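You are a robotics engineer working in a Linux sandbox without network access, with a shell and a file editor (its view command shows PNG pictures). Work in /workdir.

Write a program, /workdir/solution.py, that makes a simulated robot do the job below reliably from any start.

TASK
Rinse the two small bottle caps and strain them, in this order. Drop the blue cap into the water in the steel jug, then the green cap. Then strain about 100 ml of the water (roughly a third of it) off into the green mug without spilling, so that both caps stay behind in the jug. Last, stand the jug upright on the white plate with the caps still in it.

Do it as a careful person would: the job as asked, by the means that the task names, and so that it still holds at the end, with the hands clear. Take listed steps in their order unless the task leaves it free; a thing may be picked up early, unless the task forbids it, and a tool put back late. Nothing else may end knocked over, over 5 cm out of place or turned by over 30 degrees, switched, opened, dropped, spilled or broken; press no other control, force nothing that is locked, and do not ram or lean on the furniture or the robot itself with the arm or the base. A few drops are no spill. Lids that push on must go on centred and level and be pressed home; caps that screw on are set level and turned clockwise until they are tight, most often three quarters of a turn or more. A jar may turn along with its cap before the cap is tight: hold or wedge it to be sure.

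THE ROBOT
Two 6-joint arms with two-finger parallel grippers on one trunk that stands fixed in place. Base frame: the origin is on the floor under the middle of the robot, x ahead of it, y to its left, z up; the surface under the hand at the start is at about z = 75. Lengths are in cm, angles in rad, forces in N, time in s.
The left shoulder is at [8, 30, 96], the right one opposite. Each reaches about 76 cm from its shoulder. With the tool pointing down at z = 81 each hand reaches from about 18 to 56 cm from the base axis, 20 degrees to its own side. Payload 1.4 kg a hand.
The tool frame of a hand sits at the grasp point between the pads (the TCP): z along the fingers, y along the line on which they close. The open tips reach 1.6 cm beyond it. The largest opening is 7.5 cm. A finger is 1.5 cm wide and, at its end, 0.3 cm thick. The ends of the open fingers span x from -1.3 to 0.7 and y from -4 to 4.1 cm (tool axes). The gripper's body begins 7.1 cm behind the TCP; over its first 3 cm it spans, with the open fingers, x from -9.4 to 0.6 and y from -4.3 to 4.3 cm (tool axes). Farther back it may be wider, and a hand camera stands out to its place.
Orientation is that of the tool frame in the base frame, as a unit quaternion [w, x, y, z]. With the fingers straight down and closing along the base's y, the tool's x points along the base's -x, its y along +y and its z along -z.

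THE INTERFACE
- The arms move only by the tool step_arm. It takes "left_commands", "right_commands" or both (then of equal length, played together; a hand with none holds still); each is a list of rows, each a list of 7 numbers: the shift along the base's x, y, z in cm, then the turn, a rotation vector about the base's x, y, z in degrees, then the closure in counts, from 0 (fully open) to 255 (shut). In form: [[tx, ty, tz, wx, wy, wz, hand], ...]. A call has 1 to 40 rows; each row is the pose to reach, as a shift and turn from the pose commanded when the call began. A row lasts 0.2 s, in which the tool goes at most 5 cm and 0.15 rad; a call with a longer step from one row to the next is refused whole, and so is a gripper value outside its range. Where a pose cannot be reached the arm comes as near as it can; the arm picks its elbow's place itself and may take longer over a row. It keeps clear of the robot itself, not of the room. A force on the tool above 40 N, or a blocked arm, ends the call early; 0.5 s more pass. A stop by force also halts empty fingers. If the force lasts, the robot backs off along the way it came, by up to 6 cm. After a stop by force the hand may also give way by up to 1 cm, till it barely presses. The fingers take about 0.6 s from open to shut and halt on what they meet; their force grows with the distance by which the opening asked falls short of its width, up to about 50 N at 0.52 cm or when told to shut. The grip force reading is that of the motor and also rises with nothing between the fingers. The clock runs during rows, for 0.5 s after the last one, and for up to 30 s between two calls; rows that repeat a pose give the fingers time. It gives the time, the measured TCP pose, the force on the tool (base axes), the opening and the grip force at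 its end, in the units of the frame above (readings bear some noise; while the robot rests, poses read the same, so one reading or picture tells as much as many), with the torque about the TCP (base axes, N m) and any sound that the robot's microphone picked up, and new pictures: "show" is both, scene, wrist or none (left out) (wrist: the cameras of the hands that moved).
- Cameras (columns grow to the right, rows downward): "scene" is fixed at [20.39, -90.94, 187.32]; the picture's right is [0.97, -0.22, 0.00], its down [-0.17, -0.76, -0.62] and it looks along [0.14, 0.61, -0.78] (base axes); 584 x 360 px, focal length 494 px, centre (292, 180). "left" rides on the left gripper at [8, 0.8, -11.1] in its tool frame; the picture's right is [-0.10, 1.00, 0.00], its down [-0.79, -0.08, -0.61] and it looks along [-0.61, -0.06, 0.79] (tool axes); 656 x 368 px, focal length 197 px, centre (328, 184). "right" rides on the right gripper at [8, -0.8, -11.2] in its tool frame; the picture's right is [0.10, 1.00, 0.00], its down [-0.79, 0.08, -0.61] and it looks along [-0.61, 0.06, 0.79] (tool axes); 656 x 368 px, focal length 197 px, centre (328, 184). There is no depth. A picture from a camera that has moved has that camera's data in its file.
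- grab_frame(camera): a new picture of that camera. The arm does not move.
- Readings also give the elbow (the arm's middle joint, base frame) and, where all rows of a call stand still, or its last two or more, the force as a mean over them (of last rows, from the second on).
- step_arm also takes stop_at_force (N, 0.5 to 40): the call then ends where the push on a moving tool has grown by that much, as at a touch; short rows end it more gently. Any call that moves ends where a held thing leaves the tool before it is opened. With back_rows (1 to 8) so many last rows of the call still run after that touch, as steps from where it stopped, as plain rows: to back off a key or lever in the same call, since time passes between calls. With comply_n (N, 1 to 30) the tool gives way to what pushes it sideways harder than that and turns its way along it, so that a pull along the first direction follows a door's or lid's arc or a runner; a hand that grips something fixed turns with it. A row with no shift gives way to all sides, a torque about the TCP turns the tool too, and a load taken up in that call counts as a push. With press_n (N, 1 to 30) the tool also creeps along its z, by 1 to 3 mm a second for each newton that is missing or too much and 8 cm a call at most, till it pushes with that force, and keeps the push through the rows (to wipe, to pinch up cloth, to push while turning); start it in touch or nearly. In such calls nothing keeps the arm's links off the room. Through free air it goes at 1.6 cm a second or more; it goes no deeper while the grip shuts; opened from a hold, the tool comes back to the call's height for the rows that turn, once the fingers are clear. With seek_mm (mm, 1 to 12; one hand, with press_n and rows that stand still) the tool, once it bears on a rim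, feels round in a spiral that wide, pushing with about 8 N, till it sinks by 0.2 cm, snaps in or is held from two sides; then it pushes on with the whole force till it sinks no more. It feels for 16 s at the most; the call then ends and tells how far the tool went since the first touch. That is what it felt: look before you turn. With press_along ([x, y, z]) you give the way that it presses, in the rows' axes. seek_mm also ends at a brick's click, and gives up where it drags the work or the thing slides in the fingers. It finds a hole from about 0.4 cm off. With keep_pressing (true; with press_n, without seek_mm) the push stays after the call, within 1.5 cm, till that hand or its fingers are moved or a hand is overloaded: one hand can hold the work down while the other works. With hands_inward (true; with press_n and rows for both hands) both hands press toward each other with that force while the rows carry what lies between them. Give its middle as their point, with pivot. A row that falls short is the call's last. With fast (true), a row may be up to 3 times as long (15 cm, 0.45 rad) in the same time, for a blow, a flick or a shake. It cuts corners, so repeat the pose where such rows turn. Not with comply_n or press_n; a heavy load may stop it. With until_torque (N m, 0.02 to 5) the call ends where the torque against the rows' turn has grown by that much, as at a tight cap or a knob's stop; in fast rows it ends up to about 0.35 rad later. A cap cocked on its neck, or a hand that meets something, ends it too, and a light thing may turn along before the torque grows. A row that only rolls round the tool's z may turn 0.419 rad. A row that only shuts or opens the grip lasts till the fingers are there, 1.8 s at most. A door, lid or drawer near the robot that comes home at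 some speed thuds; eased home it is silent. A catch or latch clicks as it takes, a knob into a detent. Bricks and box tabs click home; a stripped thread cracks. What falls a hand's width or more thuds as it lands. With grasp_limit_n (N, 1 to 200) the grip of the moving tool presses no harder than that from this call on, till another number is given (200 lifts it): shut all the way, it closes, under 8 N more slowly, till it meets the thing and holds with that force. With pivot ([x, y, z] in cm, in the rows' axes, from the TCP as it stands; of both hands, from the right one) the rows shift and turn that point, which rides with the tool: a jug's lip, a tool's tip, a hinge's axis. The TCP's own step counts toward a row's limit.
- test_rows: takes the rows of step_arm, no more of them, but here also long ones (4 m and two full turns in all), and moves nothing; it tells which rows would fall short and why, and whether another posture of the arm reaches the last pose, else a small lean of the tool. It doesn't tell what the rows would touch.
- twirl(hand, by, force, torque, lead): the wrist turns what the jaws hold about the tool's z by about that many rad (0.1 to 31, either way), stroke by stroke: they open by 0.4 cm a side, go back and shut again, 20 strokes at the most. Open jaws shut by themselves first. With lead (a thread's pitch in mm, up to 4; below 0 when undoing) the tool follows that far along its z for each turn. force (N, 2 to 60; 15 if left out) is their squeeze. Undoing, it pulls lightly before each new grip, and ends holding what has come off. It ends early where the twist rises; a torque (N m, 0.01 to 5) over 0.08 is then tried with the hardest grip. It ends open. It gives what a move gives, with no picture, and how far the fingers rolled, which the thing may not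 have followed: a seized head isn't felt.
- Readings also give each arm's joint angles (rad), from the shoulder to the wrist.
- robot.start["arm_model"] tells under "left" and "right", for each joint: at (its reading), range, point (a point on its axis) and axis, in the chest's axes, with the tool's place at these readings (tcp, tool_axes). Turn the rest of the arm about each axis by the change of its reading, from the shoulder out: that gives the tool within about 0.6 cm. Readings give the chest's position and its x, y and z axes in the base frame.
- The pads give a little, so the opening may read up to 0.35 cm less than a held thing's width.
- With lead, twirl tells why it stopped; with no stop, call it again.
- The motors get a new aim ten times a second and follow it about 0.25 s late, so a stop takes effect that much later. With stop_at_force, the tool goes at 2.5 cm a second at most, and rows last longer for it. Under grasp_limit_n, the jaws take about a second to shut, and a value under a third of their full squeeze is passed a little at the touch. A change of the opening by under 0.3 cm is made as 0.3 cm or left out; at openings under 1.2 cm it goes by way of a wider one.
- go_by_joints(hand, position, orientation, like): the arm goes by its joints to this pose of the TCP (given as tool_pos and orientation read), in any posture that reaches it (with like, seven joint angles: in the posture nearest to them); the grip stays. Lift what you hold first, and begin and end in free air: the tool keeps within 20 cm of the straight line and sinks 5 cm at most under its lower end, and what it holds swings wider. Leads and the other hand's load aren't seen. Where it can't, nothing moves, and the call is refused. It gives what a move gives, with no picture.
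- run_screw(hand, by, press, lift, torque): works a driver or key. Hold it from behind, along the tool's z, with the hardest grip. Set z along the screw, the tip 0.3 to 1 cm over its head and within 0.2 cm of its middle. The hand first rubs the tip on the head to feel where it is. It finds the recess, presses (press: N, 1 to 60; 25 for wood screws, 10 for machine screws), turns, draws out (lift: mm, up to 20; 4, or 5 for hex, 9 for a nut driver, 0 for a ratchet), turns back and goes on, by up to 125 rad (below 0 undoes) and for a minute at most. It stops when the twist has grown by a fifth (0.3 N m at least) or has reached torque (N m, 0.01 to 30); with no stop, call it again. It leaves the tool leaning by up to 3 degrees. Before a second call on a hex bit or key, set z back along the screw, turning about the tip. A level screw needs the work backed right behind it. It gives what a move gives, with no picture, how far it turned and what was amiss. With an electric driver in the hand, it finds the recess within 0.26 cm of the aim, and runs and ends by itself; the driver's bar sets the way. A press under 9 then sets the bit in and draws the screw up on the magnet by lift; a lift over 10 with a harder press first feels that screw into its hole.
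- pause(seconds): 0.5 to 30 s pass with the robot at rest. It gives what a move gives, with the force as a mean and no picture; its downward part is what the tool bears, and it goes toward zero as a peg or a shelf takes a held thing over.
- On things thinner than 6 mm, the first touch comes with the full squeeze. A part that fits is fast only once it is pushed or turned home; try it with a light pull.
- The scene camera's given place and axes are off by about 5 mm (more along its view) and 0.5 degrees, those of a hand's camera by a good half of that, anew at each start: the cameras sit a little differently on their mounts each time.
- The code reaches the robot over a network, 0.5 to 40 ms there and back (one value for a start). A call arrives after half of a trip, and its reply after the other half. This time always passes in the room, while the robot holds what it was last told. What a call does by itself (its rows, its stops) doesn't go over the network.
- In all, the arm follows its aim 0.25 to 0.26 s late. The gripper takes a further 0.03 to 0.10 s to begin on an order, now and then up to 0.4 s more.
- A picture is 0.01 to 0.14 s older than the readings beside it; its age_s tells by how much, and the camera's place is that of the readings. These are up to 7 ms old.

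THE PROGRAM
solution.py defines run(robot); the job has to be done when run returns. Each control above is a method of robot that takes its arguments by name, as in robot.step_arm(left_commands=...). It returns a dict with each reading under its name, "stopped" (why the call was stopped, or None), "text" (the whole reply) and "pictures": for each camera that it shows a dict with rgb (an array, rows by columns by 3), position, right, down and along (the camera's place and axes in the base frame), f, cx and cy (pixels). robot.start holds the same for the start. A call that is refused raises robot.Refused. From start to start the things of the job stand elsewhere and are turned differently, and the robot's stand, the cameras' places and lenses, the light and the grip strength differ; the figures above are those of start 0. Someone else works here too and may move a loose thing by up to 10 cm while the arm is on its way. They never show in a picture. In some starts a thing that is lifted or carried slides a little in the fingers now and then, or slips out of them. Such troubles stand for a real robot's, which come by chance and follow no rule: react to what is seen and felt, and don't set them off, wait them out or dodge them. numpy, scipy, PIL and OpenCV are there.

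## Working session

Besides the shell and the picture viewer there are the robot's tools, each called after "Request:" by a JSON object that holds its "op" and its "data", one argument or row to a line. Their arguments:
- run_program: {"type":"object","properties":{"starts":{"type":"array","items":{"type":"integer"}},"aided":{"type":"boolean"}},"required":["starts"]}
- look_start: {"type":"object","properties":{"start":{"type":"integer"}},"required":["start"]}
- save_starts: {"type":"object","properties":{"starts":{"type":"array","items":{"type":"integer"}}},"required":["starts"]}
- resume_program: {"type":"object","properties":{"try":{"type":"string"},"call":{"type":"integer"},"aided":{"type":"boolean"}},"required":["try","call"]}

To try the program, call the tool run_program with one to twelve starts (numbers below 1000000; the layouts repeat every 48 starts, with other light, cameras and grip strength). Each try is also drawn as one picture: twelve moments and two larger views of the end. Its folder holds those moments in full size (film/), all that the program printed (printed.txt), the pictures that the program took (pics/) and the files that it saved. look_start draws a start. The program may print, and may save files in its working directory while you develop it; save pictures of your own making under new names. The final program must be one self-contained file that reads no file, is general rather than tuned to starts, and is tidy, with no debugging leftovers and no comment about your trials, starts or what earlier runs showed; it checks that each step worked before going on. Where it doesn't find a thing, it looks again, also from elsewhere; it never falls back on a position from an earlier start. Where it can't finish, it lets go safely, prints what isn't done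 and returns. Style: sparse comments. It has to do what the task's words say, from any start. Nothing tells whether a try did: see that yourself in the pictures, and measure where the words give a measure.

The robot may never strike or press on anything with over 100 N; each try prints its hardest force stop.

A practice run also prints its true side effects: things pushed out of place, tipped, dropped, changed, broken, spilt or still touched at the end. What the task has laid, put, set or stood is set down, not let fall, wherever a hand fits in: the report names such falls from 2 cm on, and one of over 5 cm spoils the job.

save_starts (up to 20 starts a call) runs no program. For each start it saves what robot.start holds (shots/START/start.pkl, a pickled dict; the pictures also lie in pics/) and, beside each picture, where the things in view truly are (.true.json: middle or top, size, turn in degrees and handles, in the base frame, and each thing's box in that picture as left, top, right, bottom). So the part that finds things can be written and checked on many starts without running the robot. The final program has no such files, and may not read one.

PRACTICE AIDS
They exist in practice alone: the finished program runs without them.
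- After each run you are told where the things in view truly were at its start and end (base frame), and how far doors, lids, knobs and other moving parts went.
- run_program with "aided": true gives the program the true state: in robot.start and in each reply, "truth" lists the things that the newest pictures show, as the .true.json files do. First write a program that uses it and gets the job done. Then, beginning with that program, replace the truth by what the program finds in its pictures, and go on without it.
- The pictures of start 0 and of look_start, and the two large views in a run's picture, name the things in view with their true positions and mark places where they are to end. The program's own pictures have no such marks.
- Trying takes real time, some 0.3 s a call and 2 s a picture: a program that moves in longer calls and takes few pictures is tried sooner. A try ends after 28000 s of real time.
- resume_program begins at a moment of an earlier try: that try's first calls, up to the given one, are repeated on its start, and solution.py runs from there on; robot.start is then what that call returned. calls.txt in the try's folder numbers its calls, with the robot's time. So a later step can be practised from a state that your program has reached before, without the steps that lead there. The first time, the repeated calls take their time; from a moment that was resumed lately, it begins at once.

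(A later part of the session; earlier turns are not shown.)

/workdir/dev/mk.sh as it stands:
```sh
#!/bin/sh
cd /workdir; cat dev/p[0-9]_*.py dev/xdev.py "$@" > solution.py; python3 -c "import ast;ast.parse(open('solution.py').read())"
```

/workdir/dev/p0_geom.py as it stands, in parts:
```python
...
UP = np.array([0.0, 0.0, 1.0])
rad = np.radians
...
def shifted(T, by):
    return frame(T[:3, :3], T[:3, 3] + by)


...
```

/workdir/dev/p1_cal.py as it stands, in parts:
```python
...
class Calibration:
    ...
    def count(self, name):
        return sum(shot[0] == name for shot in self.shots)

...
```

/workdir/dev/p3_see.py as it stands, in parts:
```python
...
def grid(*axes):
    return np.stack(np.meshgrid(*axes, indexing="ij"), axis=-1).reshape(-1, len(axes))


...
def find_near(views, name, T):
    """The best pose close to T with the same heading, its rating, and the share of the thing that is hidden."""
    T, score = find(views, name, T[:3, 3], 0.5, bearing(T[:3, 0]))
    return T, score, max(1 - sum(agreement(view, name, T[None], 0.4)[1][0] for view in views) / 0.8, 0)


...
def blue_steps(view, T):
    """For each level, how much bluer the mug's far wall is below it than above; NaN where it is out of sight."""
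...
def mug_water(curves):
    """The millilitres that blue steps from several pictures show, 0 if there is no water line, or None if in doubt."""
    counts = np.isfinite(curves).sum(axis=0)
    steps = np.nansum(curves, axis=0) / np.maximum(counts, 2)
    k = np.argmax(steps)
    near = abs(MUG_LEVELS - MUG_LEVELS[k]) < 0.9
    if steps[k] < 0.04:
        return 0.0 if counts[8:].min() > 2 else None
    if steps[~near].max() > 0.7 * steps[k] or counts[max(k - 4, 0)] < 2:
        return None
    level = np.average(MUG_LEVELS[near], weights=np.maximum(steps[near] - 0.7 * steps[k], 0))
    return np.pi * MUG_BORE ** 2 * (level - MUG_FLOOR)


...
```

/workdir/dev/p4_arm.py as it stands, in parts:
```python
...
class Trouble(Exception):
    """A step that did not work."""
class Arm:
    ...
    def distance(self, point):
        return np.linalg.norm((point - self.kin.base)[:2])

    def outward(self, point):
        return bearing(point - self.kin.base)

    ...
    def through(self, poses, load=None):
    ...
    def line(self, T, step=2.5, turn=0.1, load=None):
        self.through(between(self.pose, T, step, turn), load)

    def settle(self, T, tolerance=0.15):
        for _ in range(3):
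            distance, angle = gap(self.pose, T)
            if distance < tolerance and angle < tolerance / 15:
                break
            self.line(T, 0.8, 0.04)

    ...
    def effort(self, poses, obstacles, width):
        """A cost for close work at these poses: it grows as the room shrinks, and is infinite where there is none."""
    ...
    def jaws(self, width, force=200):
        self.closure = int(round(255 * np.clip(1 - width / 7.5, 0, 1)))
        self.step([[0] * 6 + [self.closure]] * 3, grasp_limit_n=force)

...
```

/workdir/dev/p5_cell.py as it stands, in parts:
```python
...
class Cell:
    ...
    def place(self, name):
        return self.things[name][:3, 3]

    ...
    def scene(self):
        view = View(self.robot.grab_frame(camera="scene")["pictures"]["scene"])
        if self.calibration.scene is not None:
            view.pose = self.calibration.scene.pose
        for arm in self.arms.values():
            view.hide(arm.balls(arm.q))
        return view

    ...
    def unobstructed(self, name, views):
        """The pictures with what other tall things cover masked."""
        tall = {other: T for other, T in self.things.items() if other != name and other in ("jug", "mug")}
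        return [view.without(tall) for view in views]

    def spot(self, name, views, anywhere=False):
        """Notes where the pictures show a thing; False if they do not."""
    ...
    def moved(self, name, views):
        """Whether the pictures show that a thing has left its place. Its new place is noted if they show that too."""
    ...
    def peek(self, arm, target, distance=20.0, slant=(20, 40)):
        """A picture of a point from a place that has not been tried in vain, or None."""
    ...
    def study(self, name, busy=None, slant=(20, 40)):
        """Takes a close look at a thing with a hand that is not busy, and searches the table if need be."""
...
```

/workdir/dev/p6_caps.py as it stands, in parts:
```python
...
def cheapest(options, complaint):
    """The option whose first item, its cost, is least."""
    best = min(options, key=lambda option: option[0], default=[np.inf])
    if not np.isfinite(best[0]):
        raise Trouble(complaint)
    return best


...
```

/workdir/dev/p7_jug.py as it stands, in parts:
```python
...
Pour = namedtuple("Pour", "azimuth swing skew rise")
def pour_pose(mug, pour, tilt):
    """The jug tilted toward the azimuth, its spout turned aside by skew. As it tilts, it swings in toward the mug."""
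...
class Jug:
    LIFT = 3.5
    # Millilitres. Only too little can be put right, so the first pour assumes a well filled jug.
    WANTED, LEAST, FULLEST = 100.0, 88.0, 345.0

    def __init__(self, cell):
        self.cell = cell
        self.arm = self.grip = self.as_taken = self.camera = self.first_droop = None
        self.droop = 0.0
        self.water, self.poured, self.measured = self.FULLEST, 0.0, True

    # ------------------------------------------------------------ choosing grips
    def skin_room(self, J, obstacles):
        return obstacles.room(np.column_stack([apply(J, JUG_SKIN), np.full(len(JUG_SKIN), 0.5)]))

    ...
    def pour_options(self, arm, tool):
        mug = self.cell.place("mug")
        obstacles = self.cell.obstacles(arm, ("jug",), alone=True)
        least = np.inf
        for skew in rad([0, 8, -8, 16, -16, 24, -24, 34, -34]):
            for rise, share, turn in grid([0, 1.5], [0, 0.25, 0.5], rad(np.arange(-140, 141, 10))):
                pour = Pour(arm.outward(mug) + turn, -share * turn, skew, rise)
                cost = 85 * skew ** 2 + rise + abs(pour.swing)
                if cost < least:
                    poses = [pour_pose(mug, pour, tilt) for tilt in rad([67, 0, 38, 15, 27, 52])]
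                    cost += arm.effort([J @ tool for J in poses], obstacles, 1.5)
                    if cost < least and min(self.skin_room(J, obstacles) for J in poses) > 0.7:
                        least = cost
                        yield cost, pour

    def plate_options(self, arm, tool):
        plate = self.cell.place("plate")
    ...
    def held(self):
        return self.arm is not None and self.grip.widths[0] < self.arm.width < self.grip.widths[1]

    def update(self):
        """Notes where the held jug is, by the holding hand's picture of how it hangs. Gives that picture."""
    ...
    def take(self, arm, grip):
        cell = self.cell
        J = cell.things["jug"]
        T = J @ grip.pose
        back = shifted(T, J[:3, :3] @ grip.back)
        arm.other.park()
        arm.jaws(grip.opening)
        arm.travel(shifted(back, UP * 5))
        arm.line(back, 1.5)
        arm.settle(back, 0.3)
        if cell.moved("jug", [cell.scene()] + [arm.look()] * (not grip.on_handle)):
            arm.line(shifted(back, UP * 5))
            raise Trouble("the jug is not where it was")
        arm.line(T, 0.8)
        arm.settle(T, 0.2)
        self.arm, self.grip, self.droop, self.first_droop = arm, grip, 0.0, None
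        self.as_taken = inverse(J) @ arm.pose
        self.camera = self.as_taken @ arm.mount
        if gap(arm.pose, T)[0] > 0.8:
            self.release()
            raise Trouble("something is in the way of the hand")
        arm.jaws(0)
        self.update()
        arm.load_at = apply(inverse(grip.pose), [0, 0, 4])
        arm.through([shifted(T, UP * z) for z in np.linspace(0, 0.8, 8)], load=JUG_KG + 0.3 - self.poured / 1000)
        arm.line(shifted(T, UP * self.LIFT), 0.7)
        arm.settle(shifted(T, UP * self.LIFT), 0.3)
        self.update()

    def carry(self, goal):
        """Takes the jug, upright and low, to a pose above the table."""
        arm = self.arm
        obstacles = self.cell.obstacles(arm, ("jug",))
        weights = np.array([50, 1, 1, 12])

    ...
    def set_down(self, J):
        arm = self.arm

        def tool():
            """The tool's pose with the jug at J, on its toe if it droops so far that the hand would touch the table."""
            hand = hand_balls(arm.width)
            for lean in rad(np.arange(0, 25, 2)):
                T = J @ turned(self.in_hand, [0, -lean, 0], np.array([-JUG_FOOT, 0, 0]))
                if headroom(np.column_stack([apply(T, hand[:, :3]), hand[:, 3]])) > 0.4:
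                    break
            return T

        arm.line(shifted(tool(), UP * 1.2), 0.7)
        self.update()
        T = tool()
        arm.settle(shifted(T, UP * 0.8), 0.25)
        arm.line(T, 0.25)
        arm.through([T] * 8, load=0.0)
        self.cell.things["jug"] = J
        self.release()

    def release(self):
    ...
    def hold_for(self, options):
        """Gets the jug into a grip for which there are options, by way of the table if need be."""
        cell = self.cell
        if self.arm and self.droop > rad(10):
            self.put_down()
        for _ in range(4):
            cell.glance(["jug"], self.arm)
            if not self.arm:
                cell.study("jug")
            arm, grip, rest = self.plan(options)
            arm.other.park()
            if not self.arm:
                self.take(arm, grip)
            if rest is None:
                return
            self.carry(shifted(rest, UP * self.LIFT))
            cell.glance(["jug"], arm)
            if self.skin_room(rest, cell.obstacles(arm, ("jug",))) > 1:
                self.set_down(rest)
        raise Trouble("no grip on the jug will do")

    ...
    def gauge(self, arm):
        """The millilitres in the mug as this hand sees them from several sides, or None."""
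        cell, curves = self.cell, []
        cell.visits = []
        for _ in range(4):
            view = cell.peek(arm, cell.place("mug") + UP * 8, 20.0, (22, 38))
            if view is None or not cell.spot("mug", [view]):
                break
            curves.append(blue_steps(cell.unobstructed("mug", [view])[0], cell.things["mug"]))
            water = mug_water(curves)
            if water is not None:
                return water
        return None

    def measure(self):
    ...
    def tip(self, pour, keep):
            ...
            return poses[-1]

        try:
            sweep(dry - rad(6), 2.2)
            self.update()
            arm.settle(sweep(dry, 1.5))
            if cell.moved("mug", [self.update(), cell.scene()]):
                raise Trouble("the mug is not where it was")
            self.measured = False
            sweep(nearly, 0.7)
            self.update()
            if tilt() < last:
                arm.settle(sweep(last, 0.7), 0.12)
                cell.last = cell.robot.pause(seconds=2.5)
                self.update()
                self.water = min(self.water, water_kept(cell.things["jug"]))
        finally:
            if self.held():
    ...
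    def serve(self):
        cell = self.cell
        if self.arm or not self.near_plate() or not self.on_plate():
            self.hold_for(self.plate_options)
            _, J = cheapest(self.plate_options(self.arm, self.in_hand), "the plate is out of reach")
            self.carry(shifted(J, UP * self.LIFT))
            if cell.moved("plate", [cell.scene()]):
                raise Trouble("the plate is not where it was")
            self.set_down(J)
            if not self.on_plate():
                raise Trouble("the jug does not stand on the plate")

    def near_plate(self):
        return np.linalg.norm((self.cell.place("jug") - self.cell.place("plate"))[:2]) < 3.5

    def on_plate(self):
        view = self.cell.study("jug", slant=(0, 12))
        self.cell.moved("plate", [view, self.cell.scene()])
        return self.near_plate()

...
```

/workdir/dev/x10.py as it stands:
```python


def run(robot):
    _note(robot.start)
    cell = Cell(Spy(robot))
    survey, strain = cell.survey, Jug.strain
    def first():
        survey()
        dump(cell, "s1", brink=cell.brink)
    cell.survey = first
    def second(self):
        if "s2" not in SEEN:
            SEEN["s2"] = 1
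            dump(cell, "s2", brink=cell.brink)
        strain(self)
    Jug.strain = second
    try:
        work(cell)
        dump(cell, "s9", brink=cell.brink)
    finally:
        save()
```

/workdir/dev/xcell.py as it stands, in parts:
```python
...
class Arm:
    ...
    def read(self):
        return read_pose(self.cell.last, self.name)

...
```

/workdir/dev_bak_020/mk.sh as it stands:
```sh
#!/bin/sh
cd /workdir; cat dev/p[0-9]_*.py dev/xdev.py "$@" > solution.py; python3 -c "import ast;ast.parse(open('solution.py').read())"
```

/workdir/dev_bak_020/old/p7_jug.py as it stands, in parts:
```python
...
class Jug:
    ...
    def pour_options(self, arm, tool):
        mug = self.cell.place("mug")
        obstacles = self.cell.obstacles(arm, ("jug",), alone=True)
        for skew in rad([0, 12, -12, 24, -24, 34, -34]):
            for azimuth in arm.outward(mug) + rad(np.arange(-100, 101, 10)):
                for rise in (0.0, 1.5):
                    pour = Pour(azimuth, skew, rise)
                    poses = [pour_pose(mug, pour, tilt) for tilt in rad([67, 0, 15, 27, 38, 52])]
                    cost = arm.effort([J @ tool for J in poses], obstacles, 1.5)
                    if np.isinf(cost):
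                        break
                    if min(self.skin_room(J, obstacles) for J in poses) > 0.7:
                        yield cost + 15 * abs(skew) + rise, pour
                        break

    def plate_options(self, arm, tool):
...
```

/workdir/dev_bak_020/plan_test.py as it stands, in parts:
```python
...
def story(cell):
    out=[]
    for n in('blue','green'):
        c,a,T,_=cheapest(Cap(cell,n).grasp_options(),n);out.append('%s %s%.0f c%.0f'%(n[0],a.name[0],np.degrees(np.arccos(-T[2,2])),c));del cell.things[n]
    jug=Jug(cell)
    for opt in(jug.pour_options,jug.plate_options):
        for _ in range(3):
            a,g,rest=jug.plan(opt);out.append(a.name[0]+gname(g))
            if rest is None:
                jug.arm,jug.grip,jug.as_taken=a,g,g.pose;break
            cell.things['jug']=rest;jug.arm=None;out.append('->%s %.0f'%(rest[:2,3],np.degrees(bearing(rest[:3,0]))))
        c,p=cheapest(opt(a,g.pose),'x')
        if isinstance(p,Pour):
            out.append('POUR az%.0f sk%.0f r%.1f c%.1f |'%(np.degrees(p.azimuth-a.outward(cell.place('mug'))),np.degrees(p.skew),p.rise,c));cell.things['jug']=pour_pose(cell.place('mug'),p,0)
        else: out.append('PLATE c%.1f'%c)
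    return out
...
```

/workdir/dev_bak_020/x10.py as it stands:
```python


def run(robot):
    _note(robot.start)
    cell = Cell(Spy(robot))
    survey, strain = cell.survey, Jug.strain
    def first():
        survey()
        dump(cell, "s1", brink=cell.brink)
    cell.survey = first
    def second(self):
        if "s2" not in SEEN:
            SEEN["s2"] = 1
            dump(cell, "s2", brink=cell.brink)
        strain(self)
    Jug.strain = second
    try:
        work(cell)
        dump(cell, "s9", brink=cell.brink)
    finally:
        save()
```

```bash
cd /workdir; sed -n 36,80p runs/011_start6/printed.txt | cut -c1-200; grep -n "HANDLE_GRIPS =" -A3 runs/01[0-4]_*/solution.py | cut -c1-220 | head -40
```

```text
105   236s  221r    find [13] jug 0.75 [51.44  4.45] [-0.63  0.04 -1.09]
105   236s  221r    level [13] 5.60 plain 0.52 -> 258 ml
105   236s  221r ---- right handle lean 75 at 0
114   259s  255r    shut right 1.41 52.6
115   262s  258r    off right [-0.51 -0.37 -1.51] 3.2 deg load 0.44
116   264s  261r    off right [-1.4  -1.33 -3.92] 7.8 deg load 0.44
117   266s  263r    off right [-1.01 -1.01 -3.4 ] 7.0 deg load 0.44
118   268s  265r    off right [ 0.29 -0.16 -1.34] 2.7 deg load 0.44
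119   269s  267r    off right [-0.24 -0.16 -1.27] 2.1 deg load 0.44
121   269s  268r lifted true [49.1, 2.8, 82.0] yaw -155.0 tilt 18 (call 121) | believed [49.45  3.45 82.59] yaw -155 tilt 2.1 1.41
122   271s  271r    off right [1.55 0.9  1.41] 10.7 deg load 0.44
123   273s  273r    off right [-0.6  -0.28 -0.45] 2.0 deg load 0.44
126   275s  276r carried true [53.5, 9.9, 83.2] yaw -180.0 tilt 17 (call 126) | believed [54.1   9.9  83.88] yaw 180 tilt 0.3 1.41
127   276s  278r    off right [ 0.14 -0.06  1.2 ] 1.0 deg load 0.44
128   278s  279r    off right [0.3  0.07 1.03] 2.1 deg load 0.44
129   279s  280r    off right [0.25 0.17 0.92] 1.8 deg load 0.44
130   280s  282r    off right [0.18 0.23 0.94] 2.3 deg load 0.44
131   282s  285r    off right [0.13 0.24 1.58] 2.4 deg load 0.44
132   284s  287r    off right [0.65 0.62 1.98] 3.9 deg load 0.00
134   288s  298r    off right [0.76 0.25 1.09] 3.3 deg load 0.00
136   290s  301r down true [54.4, 11.7, 80.5] yaw 169.0 tilt 0 (call 136) | believed [54.15 10.   80.5 ] yaw 180 tilt 0.0 None
140   305s  326r    find [19] jug 0.79 [55.52 11.41] [-0.7   0.06 -0.41]
140   305s  326r    level [19] 5.50 plain 0.45 -> 254 ml
140   305s  326r ---- left handle lean 55 at 0
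148   322s  351r    shut left 1.49 53.4
149   325s  355r    off left [-0.61  0.25 -1.11] 2.0 deg load 0.43
150   327s  357r    off left [-2.45  1.05 -3.11] 7.5 deg load 0.43
151   329s  360r    off left [-2.27  1.09 -2.96] 7.4 deg load 0.43
152   330s  362r    off left [ 0.1  -0.05 -0.8 ] 1.2 deg load 0.43
153   332s  364r    off left [ 0.07 -0.01 -0.71] 1.0 deg load 0.43
155   332s  365r lifted true [54.8, 11.4, 82.0] yaw 168.0 tilt 18 (call 155) | believed [53.78 11.75 83.22] yaw 169 tilt 1.0 1.47
156   334s  369r    off left [0.91 0.51 0.82] 5.6 deg load 0.43
157   335s  371r    off left [0.49 0.13 0.87] 3.3 deg load 0.43
158   336s  373r    off left [ 0.29 -0.09  0.88] 1.9 deg load 0.43
159   338s  374r    off left [0.32 0.04 0.79] 1.8 deg load 0.43
160   338s  375r carried true [47.6, 6.0, 82.7] yaw 175.0 tilt 30 (call 160) | believed [46.46  6.29 84.9 ] yaw 176 tilt 1.5 1.47
161   340s  377r    off left [ 1.19 -0.85  2.87] 5.4 deg load 0.43
162   341s  383r    off left [-0.63 -0.44 -0.69] 2.5 deg load 0.43
163   342s  384r    off left [-0.53 -0.37 -0.62] 2.4 deg load 0.43
164   344s  386r    off left [-0.45 -0.04 -0.59] 1.7 deg load 0.43
166   347s  391r    off left [ 1.15 -0.22  0.59] 3.1 deg load 0.00
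168   351s  396r    off left [ 0.75 -0.15  1.22] 3.0 deg load 0.00
170   352s  399r down true [47.8, 5.8, 80.5] yaw 176.0 tilt 0 (call 170) | believed [46.16  6.16 80.5 ] yaw 175 tilt 0.0 None
172   358s  409r    find [25] jug 0.78 [48.95  5.91] [-0.69  0.24  0.29]
172   358s  410r    level [25] 5.95 plain 0.41 -> 273 ml
runs/011_start6/solution.py:1221:HANDLE_GRIPS = [Grip(tool_pose([x, 0, z], np.pi, rad(lean)), np.array([4, 0, 3]), 4.5, (0.9, 1.8), cost)
runs/011_start6/solution.py-1222-                for lean, x, z, cost in ((65, 6.2, 5.9, 0), (55, 6.5, 4.8, 1.5), (75, 6.0, 7.9, 1.5))]
runs/011_start6/solution.py-1223-RIM_GRIPS = [Grip(tips_at(heading(at) * (JUG_MOUTH - 0.1) + heading(at + along) * (1.5 * lean - 0.5) + UP * 8.4,
runs/011_start6/solution.py-1224-                          at + along, lean), UP * 4.5, 2.4, (0.1, 1.6), 3 + 8 * abs(lean - 0.25))
--
runs/012_start6/solution.py:1221:HANDLE_GRIPS = [Grip(tool_pose([x, 0, z], np.pi, rad(lean)), np.array([4, 0, 3]), 4.5, (0.9, 1.8), cost)
runs/012_start6/solution.py-1222-                for lean, x, z, cost in ((65, 6.2, 5.9, 0), (55, 6.5, 4.8, 1.5), (75, 6.0, 7.9, 1.5))]
runs/012_start6/solution.py-1223-RIM_GRIPS = [Grip(tips_at(heading(at) * (JUG_MOUTH - 0.1) + heading(at + along) * (1.5 * lean - 0.5) + UP * 8.4,
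runs/012_start6/solution.py-1224-                          at + along, lean), UP * 4.5, 2.4, (0.1, 1.6), 3 + 8 * abs(lean - 0.25))
--
runs/013_start6/solution.py:1266:HANDLE_GRIPS = [Grip(tool_pose([x, 0, z], np.pi, rad(lean)), np.array([4, 0, 3]), 4.5, (0.9, 1.8), cost)
runs/013_start6/solution.py-1267-                for lean, x, z, cost in ((65, 5.6, 5.9, 0.5), (55, 5.65, 5.8, 0), (45, 5.75, 5.9, 0.5))]
runs/013_start6/solution.py-1268-RIM_GRIPS = [Grip(tips_at(heading(at) * (JUG_MOUTH - 0.1) + heading(at + along) * (1.5 * lean - 0.5) + UP * 8.4,
runs/013_start6/solution.py-1269-                          at + along, lean), UP * 4.5, 2.4, (0.1, 1.6), 3 + 8 * abs(lean - 0.25))
--
runs/014_start11/solution.py:1293:HANDLE_GRIPS = [Grip(tool_pose([x, 0, z], np.pi, rad(lean)), np.array([4, 0, 3]), 4.5, (0.9, 1.8), cost)
runs/014_start11/solution.py-1294-                for lean, x, z, cost in ((65, 5.6, 5.9, 0.5), (55, 5.65, 5.8, 0), (45, 5.75, 5.9, 0.5))]
runs/014_start11/solution.py-1295-RIM_GRIPS = [Grip(tips_at(heading(at) * (JUG_MOUTH - 0.1) + heading(at + along) * (1.5 * lean - 0.5) + UP * 8.4,
runs/014_start11/solution.py-1296-                          at + along, lean), UP * 4.5, 2.4, (0.1, 1.6), 3 + 8 * abs(lean - 0.25))
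--
runs/014_start2/solution.py:1293:HANDLE_GRIPS = [Grip(tool_pose([x, 0, z], np.pi, rad(lean)), np.array([4, 0, 3]), 4.5, (0.9, 1.8), cost)
runs/014_start2/solution.py-1294-                for lean, x, z, cost in ((65, 5.6, 5.9, 0.5), (55, 5.65, 5.8, 0), (45, 5.75, 5.9, 0.5))]
runs/014_start2/solution.py-1295-RIM_GRIPS = [Grip(tips_at(heading(at) * (JUG_MOUTH - 0.1) + heading(at + along) * (1.5 * lean - 0.5) + UP * 8.4,
runs/014_start2/solution.py-1296-                          at + along, lean), UP * 4.5, 2.4, (0.1, 1.6), 3 + 8 * abs(lean - 0.25))
--
runs/014_start20/solution.py:1293:HANDLE_GRIPS = [Grip(tool_pose([x, 0, z], np.pi, rad(lean)), np.array([4, 0, 3]), 4.5, (0.9, 1.8), cost)
runs/014_start20/solution.py-1294-                for lean, x, z, cost in ((65, 5.6, 5.9, 0.5), (55, 5.65, 5.8, 0), (45, 5.75, 5.9, 0.5))]
runs/014_start20/solution.py-1295-RIM_GRIPS = [Grip(tips_at(heading(at) * (JUG_MOUTH - 0.1) + heading(at + along) * (1.5 * lean - 0.5) + UP * 8.4,
runs/014_start20/solution.py-1296-                          at + along, lean), UP * 4.5, 2.4, (0.1, 1.6), 3 + 8 * abs(lean - 0.25))
--
runs/014_start9/solution.py:1293:HANDLE_GRIPS = [Grip(tool_pose([x, 0, z], np.pi, rad(lean)), np.array([4, 0, 3]), 4.5, (0.9, 1.8), cost)
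runs/014_start9/solution.py-1294-                for lean, x, z, cost in ((65, 5.6, 5.9, 0.5), (55, 5.65, 5.8, 0), (45, 5.75, 5.9, 0.5))]
runs/014_start9/solution.py-1295-RIM_GRIPS = [Grip(tips_at(heading(at) * (JUG_MOUTH - 0.1) + heading(at + along) * (1.5 * lean - 0.5) + UP * 8.4,
runs/014_start9/solution.py-1296-                          at + along, lean), UP * 4.5, 2.4, (0.1, 1.6), 3 + 8 * abs(lean - 0.25))
```

```bash
cd /workdir; cp dev_bak_020/p7_jug.py dev/p7_jug.py; cp dev_bak_020/plan_test.py dev/plan_test.py; python3 - <<'E'
def sub(f,a,b):
    s=open(f).read(); assert s.count(a)==1,(f,a,s.count(a)); open(f,'w').write(s.replace(a,b))
f='dev/p7_jug.py'
sub(f,'''        for skew in rad([0, 12, -12, 24, -24, 34, -34]):
            for azimuth in arm.outward(mug) + rad(np.arange(-100, 101, 10)):
                for rise in (0.0, 1.5):
                    pour = Pour(azimuth, skew, rise)
                    poses = [pour_pose(mug, pour, tilt) for tilt in rad([67, 0, 15, 27, 38, 52])]
                    cost = arm.effort([J @ tool for J in poses], obstacles, 1.5)
                    if np.isinf(cost):
                        break
                    if min(self.skin_room(J, obstacles) for J in poses) > 0.7:
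                        yield cost + 15 * abs(skew) + rise, pour
                        break
''','''        least = np.inf
        # Skew lengthens the reach, but it drips and changes how much stays behind, so later pours keep to it.
        for skew in sorted(rad(np.arange(-40, 41, 4)), key=lambda skew: abs(abs(skew) - self.skew)):
            for rise, turn in grid([0, 1.5], rad(np.arange(-100, 101, 10))):
                pour = Pour(arm.outward(mug) + turn, skew, rise)
                cost = 85 * (abs(skew) - self.skew) ** 2 + rise
                if cost < least:
                    poses = [pour_pose(mug, pour, tilt) for tilt in rad([67, 0, 38, 15, 27, 52])]
                    cost += arm.effort([J @ tool for J in poses], obstacles, 1.5)
                    if cost < least and min(self.skin_room(J, obstacles) for J in poses) > 0.7:
                        least = cost
                        yield cost, pour
''')
sub(f,'np.array([4, 0, 3]), 4.5, (0.9, 1.8), cost)','np.array([4, 0, 3]), 5.5, (0.9, 1.8), cost)')
sub(f,'''WANTED, LEAST, FULLEST = 100.0, 88.0, 345.0''','''WANTED, LEAST, FULLEST = 100.0, 86.0, 338.0''')
sub(f,'''        self.droop = 0.0
        self.water,''','''        self.droop, self.lenience, self.skew = 0.0, rad(2.3), 0.0
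        self.water,''')
sub(f,'''        arm.jaws(0)
        self.update()
        arm.load_at''','''        arm.jaws(0)
        if not self.held():
            raise Trouble("missed the jug")
        arm.load_at''')
sub(f,'''        arm.settle(shifted(T, UP * self.LIFT), 0.3)
        self.update()

''','''        arm.settle(shifted(T, UP * self.LIFT), 0.3)
        self.update()
        if (self.first_droop or 0) > self.lenience:
            self.lenience += rad(1)
            self.land(shifted(T, UP * 5 * self.first_droop), J)
            raise Trouble("the jug slid as it was lifted")

''')
sub(f,'''        T = tool()
        arm.settle(shifted(T, UP * 0.8), 0.25)
        arm.line(T, 0.25)
        arm.through([T] * 8, load=0.0)
        self.cell.things["jug"] = J
        self.release()
''','''        self.land(tool(), J)

    def land(self, T, J):
        """Eases the tool down to T, lets the jug's weight rest at J and leaves it."""
        self.arm.settle(shifted(T, UP * 0.8), 0.25)
        self.arm.line(T, 0.25)
        self.arm.through([T] * 8, load=0.0)
        self.cell.things["jug"] = J
        self.release()
''')
sub(f,'''                cell.study("jug")
            arm, grip''','''                cell.study("jug", slant=(0, 15))
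            arm, grip''')
sub(f,'''        cell, curves = self.cell, []
        cell.visits = []
        for _ in range(4):
            view = cell.peek(arm, cell.place("mug") + UP * 8, 20.0, (22, 38))
            if view is None or not cell.spot("mug", [view]):
                break
            curves.append(blue_steps(cell.unobstructed("mug", [view])[0], cell.things["mug"]))
            water = mug_water(curves)
            if water is not None:
                return water
        return None
''','''        cell, curves, water = self.cell, [], None
        cell.visits = []
        for _ in range(4):
            view = cell.peek(arm, cell.place("mug") + UP * 8, 20.0, (22, 38))
            if view is None:
                break
            if not cell.moved("mug", [view]):
                views = cell.unobstructed("mug", [view])
                curves.append(blue_steps(views[0], find_near(views, "mug", cell.things["mug"])[0]))
                water = mug_water(curves)
                if water is not None and len(curves) > 1:
                    break
        return water
''')
sub(f,'''            self.measured = False
''','''            self.measured, self.skew = False, abs(pour.skew)
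''')
sub(f,'''        if self.arm or not self.near_plate() or not self.on_plate():
            self.hold_for(self.plate_options)
            _, J = cheapest(self.plate_options(self.arm, self.in_hand), "the plate is out of reach")
            self.carry(shifted(J, UP * self.LIFT))
            if cell.moved("plate", [cell.scene()]):
                raise Trouble("the plate is not where it was")
            self.set_down(J)
            if not self.on_plate():
                raise Trouble("the jug does not stand on the plate")
''','''        for _ in range(4):
            if not self.arm and self.near_plate() and self.on_plate():
                return
            self.hold_for(self.plate_options)
            _, J = cheapest(self.plate_options(self.arm, self.in_hand), "the plate is out of reach")
            self.carry(shifted(J, UP * self.LIFT))
            if not cell.moved("plate", [cell.scene()]):
                self.set_down(J)
        raise Trouble("the jug does not stand on the plate")
''')
f='dev/p3_see.py'
sub(f,'''    steps = np.nansum(curves, axis=0) / np.maximum(counts, 2)
''','''    steps = np.nansum(curves, axis=0) / np.sqrt(np.maximum(counts, 1))
''')
sub(f,'if steps[k] < 0.04:','if steps[k] < 0.06:')
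sub(f,'or counts[max(k - 4, 0)] < 2:','or counts[max(k - 4, 0)] < min(len(curves), 2):')
sub('dev/plan_test.py',"'POUR az%.0f sk%.0f r%.1f c%.1f |'%(","'POUR d%.0f az%.0f sk%.0f r%.1f c%.1f |'%(a.distance(cell.place('mug')),")
E
cat dev/t56.py; (timeout 560 python3 dev/plan_test.py "range(0,18)" > /tmp/a.txt &  timeout 560 python3 dev/plan_test.py "range(18,36)" > /tmp/b.txt; wait); cat /tmp/a.txt /tmp/b.txt
```

```text
import sys;sys.path.insert(0,'dev')
from lib import *
from t49 import cases
for r,i,e,ml in cases():
    v=view(e);M=e['things']['mug'];d=v.eye-M[:3,3]-UP*9
    sl=np.degrees(np.arccos(unit(d)[2]));u=v.pixels(M[:3,3]+UP*9)
    if sl>45 or not(20<u[0]<630 and 20<u[1]<340) or e['tag']=='scene':continue
    w=v.without({'jug':e['things']['jug']}) if e['things']['jug'][2,2]>.99 else v
    T,s=find([w],'mug',M[:3,3])
    c=blue_steps(w,T);s0=np.nan_to_num(c)
    print(r,i,e['tag'],'slant %.0f dist %.0f'%(sl,np.linalg.norm(d)),'true',ml,'score %.2f peak %.3f at %.0f from %.1f'%(s,s0.max(),39.6*(MUG_LEVELS[np.argmax(s0)]-MUG_FLOOR),MUG_LEVELS[np.argmax(np.isfinite(c))]),mug_water([c]),mug_water([c,c]))
0 b r0 c4 g r0 c3 rR20@-101 ->[ 40. -20.] -120 rH55@0 POUR d41 az-50 sk0 r0.0 c0.0 | rH55@0 PLATE c0.0 3s
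1 b r0 c5 g r0 c3 rH55@0 POUR d40 az50 sk0 r0.0 c0.0 | rH55@0 PLATE c0.0 2s
2 b l0 c5 g l0 c5 lR20@-69 ->[52. 16.] -120 rH65@0 POUR d55 az70 sk-12 r0.0 c3.7 | rH65@0 ->[52.  4.] -140 lH55@0 PLATE c0.0 4s
3 b l0 c7 g r0 c8 rR35@-101 ->[56.  0.] -120 rH65@0 POUR d54 az-70 sk12 r0.0 c3.7 | rH65@0 ->[52. -8.] 140 lH55@0 PLATE c0.0 4s
4 b r0 c6 g r0 c4 rR20@-69 ->[ 40. -12.] -100 rH55@0 POUR d44 az60 sk-4 r0.0 c0.4 | rH55@0 PLATE c0.0 4s
5 b l0 c5 g r0 c4 rR20@-76 ->[44. -8.] 160 rH55@0 POUR d41 az-50 sk0 r0.0 c0.0 | rH55@0 PLATE c0.0 3s
6 b l0 c5 g l0 c6 rH55@0 POUR d47 az-70 sk4 r0.0 c1.0 | rH55@0 ->[44. -4.] 160 lH55@0 PLATE c0.0 3s
7 b l0 c6 g r0 c4 rR20@69 ->[ 48. -12.] 140 rH65@0 POUR d47 az20 sk0 r0.0 c0.1 | rH65@0 PLATE c0.0 4s
8 b l0 c5 g l0 c3 lR20@-101 ->[44. 24.] -140 lH65@0 POUR d51 az-50 sk8 r0.0 c1.7 | lH65@0 PLATE c0.0 3s
9 b l0 c4 g r45 c11 lR20@-101 ->[40. 12.] -140 rH55@0 POUR d40 az50 sk0 r0.0 c0.0 | rH55@0 PLATE c0.0 2s
10 b l0 c4 g l0 c4 lR20@-101 ->[40. 12.] -100 rH55@0 POUR d44 az60 sk-4 r0.0 c0.4 | rH55@0 ->[44.  4.] -160 lH55@0 PLATE c0.0 3s
11 b l0 c5 g r0 c5 lR20@-119 ->[44.  4.] -80 rH65@0 POUR d64 az80 sk-32 r0.0 c26.6 | rH65@0 PLATE c0.0 5s
12 b l0 c5 g l0 c6 lR20@-69 ->[48. 12.] -120 rH65@0 POUR d49 az40 sk-4 r0.0 c0.4 | rH65@0 ->[48.  4.] -140 lH55@0 PLATE c0.0 4s
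13 b l0 c6 g r0 c7 lH55@0 ->[52.  0.] 160 rH65@0 POUR d55 az-60 sk12 r0.0 c4.9 | rH65@0 ->[48. -4.] 160 lH55@0 PLATE c0.0 4s
14 b l0 c3 g l0 c5 lR20@-119 ->[44. 12.] -100 rH65@0 POUR d46 az-50 sk0 r0.0 c0.0 | rH65@0 ->[44. -4.] 160 lH55@0 PLATE c0.0 4s
15 b l0 c4 g l0 c5 rH55@0 POUR d44 az-60 sk4 r0.0 c0.4 | rH55@0 ->[44. -4.] 160 lH55@0 PLATE c0.0 3s
16 b l0 c6 g r0 c7 lR20@-119 ->[44.  4.] -100 rH65@0 POUR d52 az-60 sk8 r0.0 c1.9 | rH65@0 ->[48.  0.] 160 lH55@0 PLATE c0.0 4s
17 b l0 c3 g l0 c4 lH55@0 ->[44. 12.] 100 lH65@0 POUR d55 az-60 sk12 r0.0 c4.2 | lH65@0 PLATE c0.0 3s
18 b l0 c7 g r0 c4 rR20@-101 ->[44.  0.] -120 rH65@0 POUR d47 az30 sk0 r0.0 c0.0 | rH65@0 PLATE c0.0 4s
19 b l0 c5 g r0 c4 lR20@-94 ->[44.  0.] -120 rH65@0 POUR d49 az30 sk-4 r0.0 c0.4 | rH65@0 ->[52.  0.] -160 lH55@0 PLATE c0.0 5s
20 b r45 c12 g r0 c7 rH65@0 POUR d62 az70 sk-28 r0.0 c20.3 | rH65@0 ->[ 56. -16.] 180 lH65@0 PLATE c0.1 3s
21 b l0 c5 g r0 c4 rH55@0 POUR d42 az60 sk0 r0.0 c0.0 | rH55@0 ->[ 48. -12.] 180 lH55@0 PLATE c0.0 3s
22 b l0 c7 g r0 c7 rH65@0 POUR d51 az30 sk-8 r0.0 c1.7 | rH65@0 ->[ 48. -12.] 160 lH55@0 PLATE c0.0 3s
23 b l0 c6 g l0 c5 rH65@0 POUR d54 az50 sk-12 r0.0 c3.7 | rH65@0 ->[48.  4.] -140 lH55@0 PLATE c0.0 2s
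24 b l0 c4 g l0 c6 rH65@0 POUR d48 az-60 sk4 r0.0 c0.4 | rH65@0 ->[48.  4.] 160 lH55@0 PLATE c0.0 3s
25 b l0 c5 g r0 c5 rR20@69 ->[44. -8.] 140 rH55@0 POUR d42 az60 sk0 r0.0 c0.0 | rH55@0 PLATE c0.0 4s
26 b l0 c5 g r0 c6 lR20@-119 ->[44.  8.] -100 rH65@0 POUR d48 az30 sk-4 r0.0 c0.4 | rH65@0 PLATE c0.1 4s
27 b l0 c4 g l0 c5 lR20@-69 ->[48.  8.] -120 rH65@0 POUR d51 az40 sk-8 r0.0 c1.7 | rH65@0 ->[52. -4.] 180 lH55@0 PLATE c0.0 5s
28 b l0 c6 g r0 c6 rR20@69 ->[48. -8.] 140 rH65@0 POUR d49 az-40 sk4 r0.0 c0.4 | rH65@0 ->[ 44. -12.] 140 lH55@0 PLATE c0.0 4s
29 b r0 c6 g r0 c5 rH55@0 POUR d44 az50 sk-4 r0.0 c0.4 | rH55@0 PLATE c0.0 2s
30 b l30 c10 g r15 c8 lH55@0 ->[60. -4.] 160 rH65@0 POUR d60 az-70 sk24 r0.0 c15.0 | rH65@0 ->[ 60. -12.] 140 lH65@0 PLATE c0.0 4s
31 b r0 c6 g r0 c4 lH55@0 ->[ 48. -12.] 140 rH65@0 POUR d48 az-20 sk0 r0.0 c0.3 | rH65@0 PLATE c0.0 4s
32 b l0 c7 g r15 c6 rH55@0 POUR d44 az50 sk-4 r0.0 c0.4 | rH55@0 ->[ 52. -12.] 180 lH55@0 PLATE c0.0 2s
33 b r15 c6 g r0 c4 rR20@-101 ->[44. -8.] -140 rH55@0 POUR d40 az-50 sk0 r0.0 c0.0 | rH55@0 PLATE c0.2 3s
34 b l0 c6 g r0 c7 rR20@-69 ->[ 44. -12.] -100 rH65@0 POUR d48 az30 sk-4 r0.0 c0.4 | rH65@0 ->[ 52. -16.] 180 lH55@0 PLATE c0.0 5s
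35 b l0 c4 g l0 c5 lH55@0 ->[44.  8.] 160 rH55@0 POUR d45 az60 sk-4 r0.0 c0.4 | rH55@0 ->[44.  0.] -160 lH55@0 PLATE c0.0 4s
```

```bash
cd /workdir; timeout 500 python3 dev/t56.py; dev/mk.sh dev/x10.py
```

```text
18 2 left slant 37 dist 21 true 0 score 0.48 peak 0.006 at 154 from 1.0 None None
18 5 left slant 37 dist 21 true 0 score 0.48 peak 0.006 at 166 from 1.0 None None
18 8 left slant 37 dist 21 true 0 score 0.48 peak 0.005 at 101 from 1.0 None None
18 11 left slant 37 dist 21 true 0 score 0.49 peak 0.006 at 164 from 1.0 None None
18 14 left slant 37 dist 21 true 0 score 0.49 peak 0.006 at 166 from 1.0 None None
18 17 left slant 37 dist 21 true 0 score 0.48 peak 0.008 at 160 from 1.0 None None
18 20 left slant 37 dist 21 true 12 score 0.51 peak 0.010 at 166 from 1.0 None None
18 23 left slant 37 dist 21 true 26 score 0.51 peak 0.106 at 22 from 1.0 23.67862196664028 23.67862196664028
18 26 left slant 37 dist 21 true 49 score 0.50 peak 0.119 at 55 from 1.0 53.8145026707028 53.8145026707028
18 29 left slant 37 dist 21 true 70 score 0.53 peak 0.145 at 75 from 1.0 73.17498803800113 73.17498803800113
18 32 left slant 37 dist 21 true 84 score 0.51 peak 0.115 at 87 from 1.0 86.29211109789917 86.29211109789918
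18 35 left slant 37 dist 21 true 103 score 0.46 peak 0.094 at 103 from 1.0 103.85342145267514 103.85342145267512
18 38 left slant 37 dist 21 true 121 score 0.50 peak 0.086 at 117 from 1.0 118.96631758613638 118.96631758613641
18 41 left slant 37 dist 21 true 152 score 0.48 peak 0.120 at 156 from 1.0 155.93285393977965 155.9328539397797
18 44 left slant 37 dist 21 true 185 score 0.49 peak 0.034 at 166 from 1.0 None None
18 47 left slant 31 dist 18 true 185 score 0.36 peak 0.012 at 166 from 1.0 None None
9 19 right slant 40 dist 21 true 0 score 0.63 peak 0.014 at 97 from 1.0 None None
9 27 left slant 45 dist 30 true 0 score 0.00 peak 0.000 at 6 from 1.0 None None
9 44 left slant 4 dist 22 true 0 score 0.24 peak 0.000 at 48 from 1.0 None None
9 45 left slant 22 dist 24 true 0 score 0.30 peak 0.000 at 6 from 1.0 None None
9 48 left slant 3 dist 21 true 108 score 0.24 peak 0.000 at 6 from 1.0 None None
9 49 left slant 23 dist 24 true 108 score 0.34 peak 0.000 at 6 from 1.0 None None
9 50 left slant 30 dist 20 true 108 score 0.30 peak 0.182 at 107 from 1.0 107.381086868273 107.38108686827302
9 53 left slant 11 dist 21 true 156 score 0.43 peak 0.001 at 87 from 1.0 None None
9 54 left slant 14 dist 23 true 156 score 0.17 peak 0.000 at 6 from 1.0 None None
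9 55 left slant 33 dist 28 true 156 score 0.57 peak 0.143 at 154 from 1.0 153.6921250187337 153.69212501873375
9 56 left slant 17 dist 32 true 156 score 0.25 peak -0.002 at 10 from 1.0 None None
9 57 left slant 25 dist 20 true 156 score 0.32 peak 0.167 at 152 from 1.0 150.62244759687883 150.62244759687883
2 19 right slant 32 dist 19 true 0 score 0.48 peak -0.003 at 166 from 1.0 None None
2 20 right slant 25 dist 22 true 0 score 0.39 peak 0.002 at 81 from 1.0 None None
6 23 left slant 32 dist 27 true 0 score 0.36 peak 0.016 at 26 from 1.0 None None
6 26 left slant 33 dist 27 true -1 score 0.41 peak 0.130 at 46 from 1.0 47.86380311676741 47.86380311676739
6 29 left slant 33 dist 27 true -2 score 0.39 peak 0.123 at 125 from 1.0 118.44007162992786 118.44007162992787
6 31 right slant 42 dist 24 true -2 score 0.50 peak 0.207 at 113 from 1.1 113.8717866509791 113.87178665097908
```

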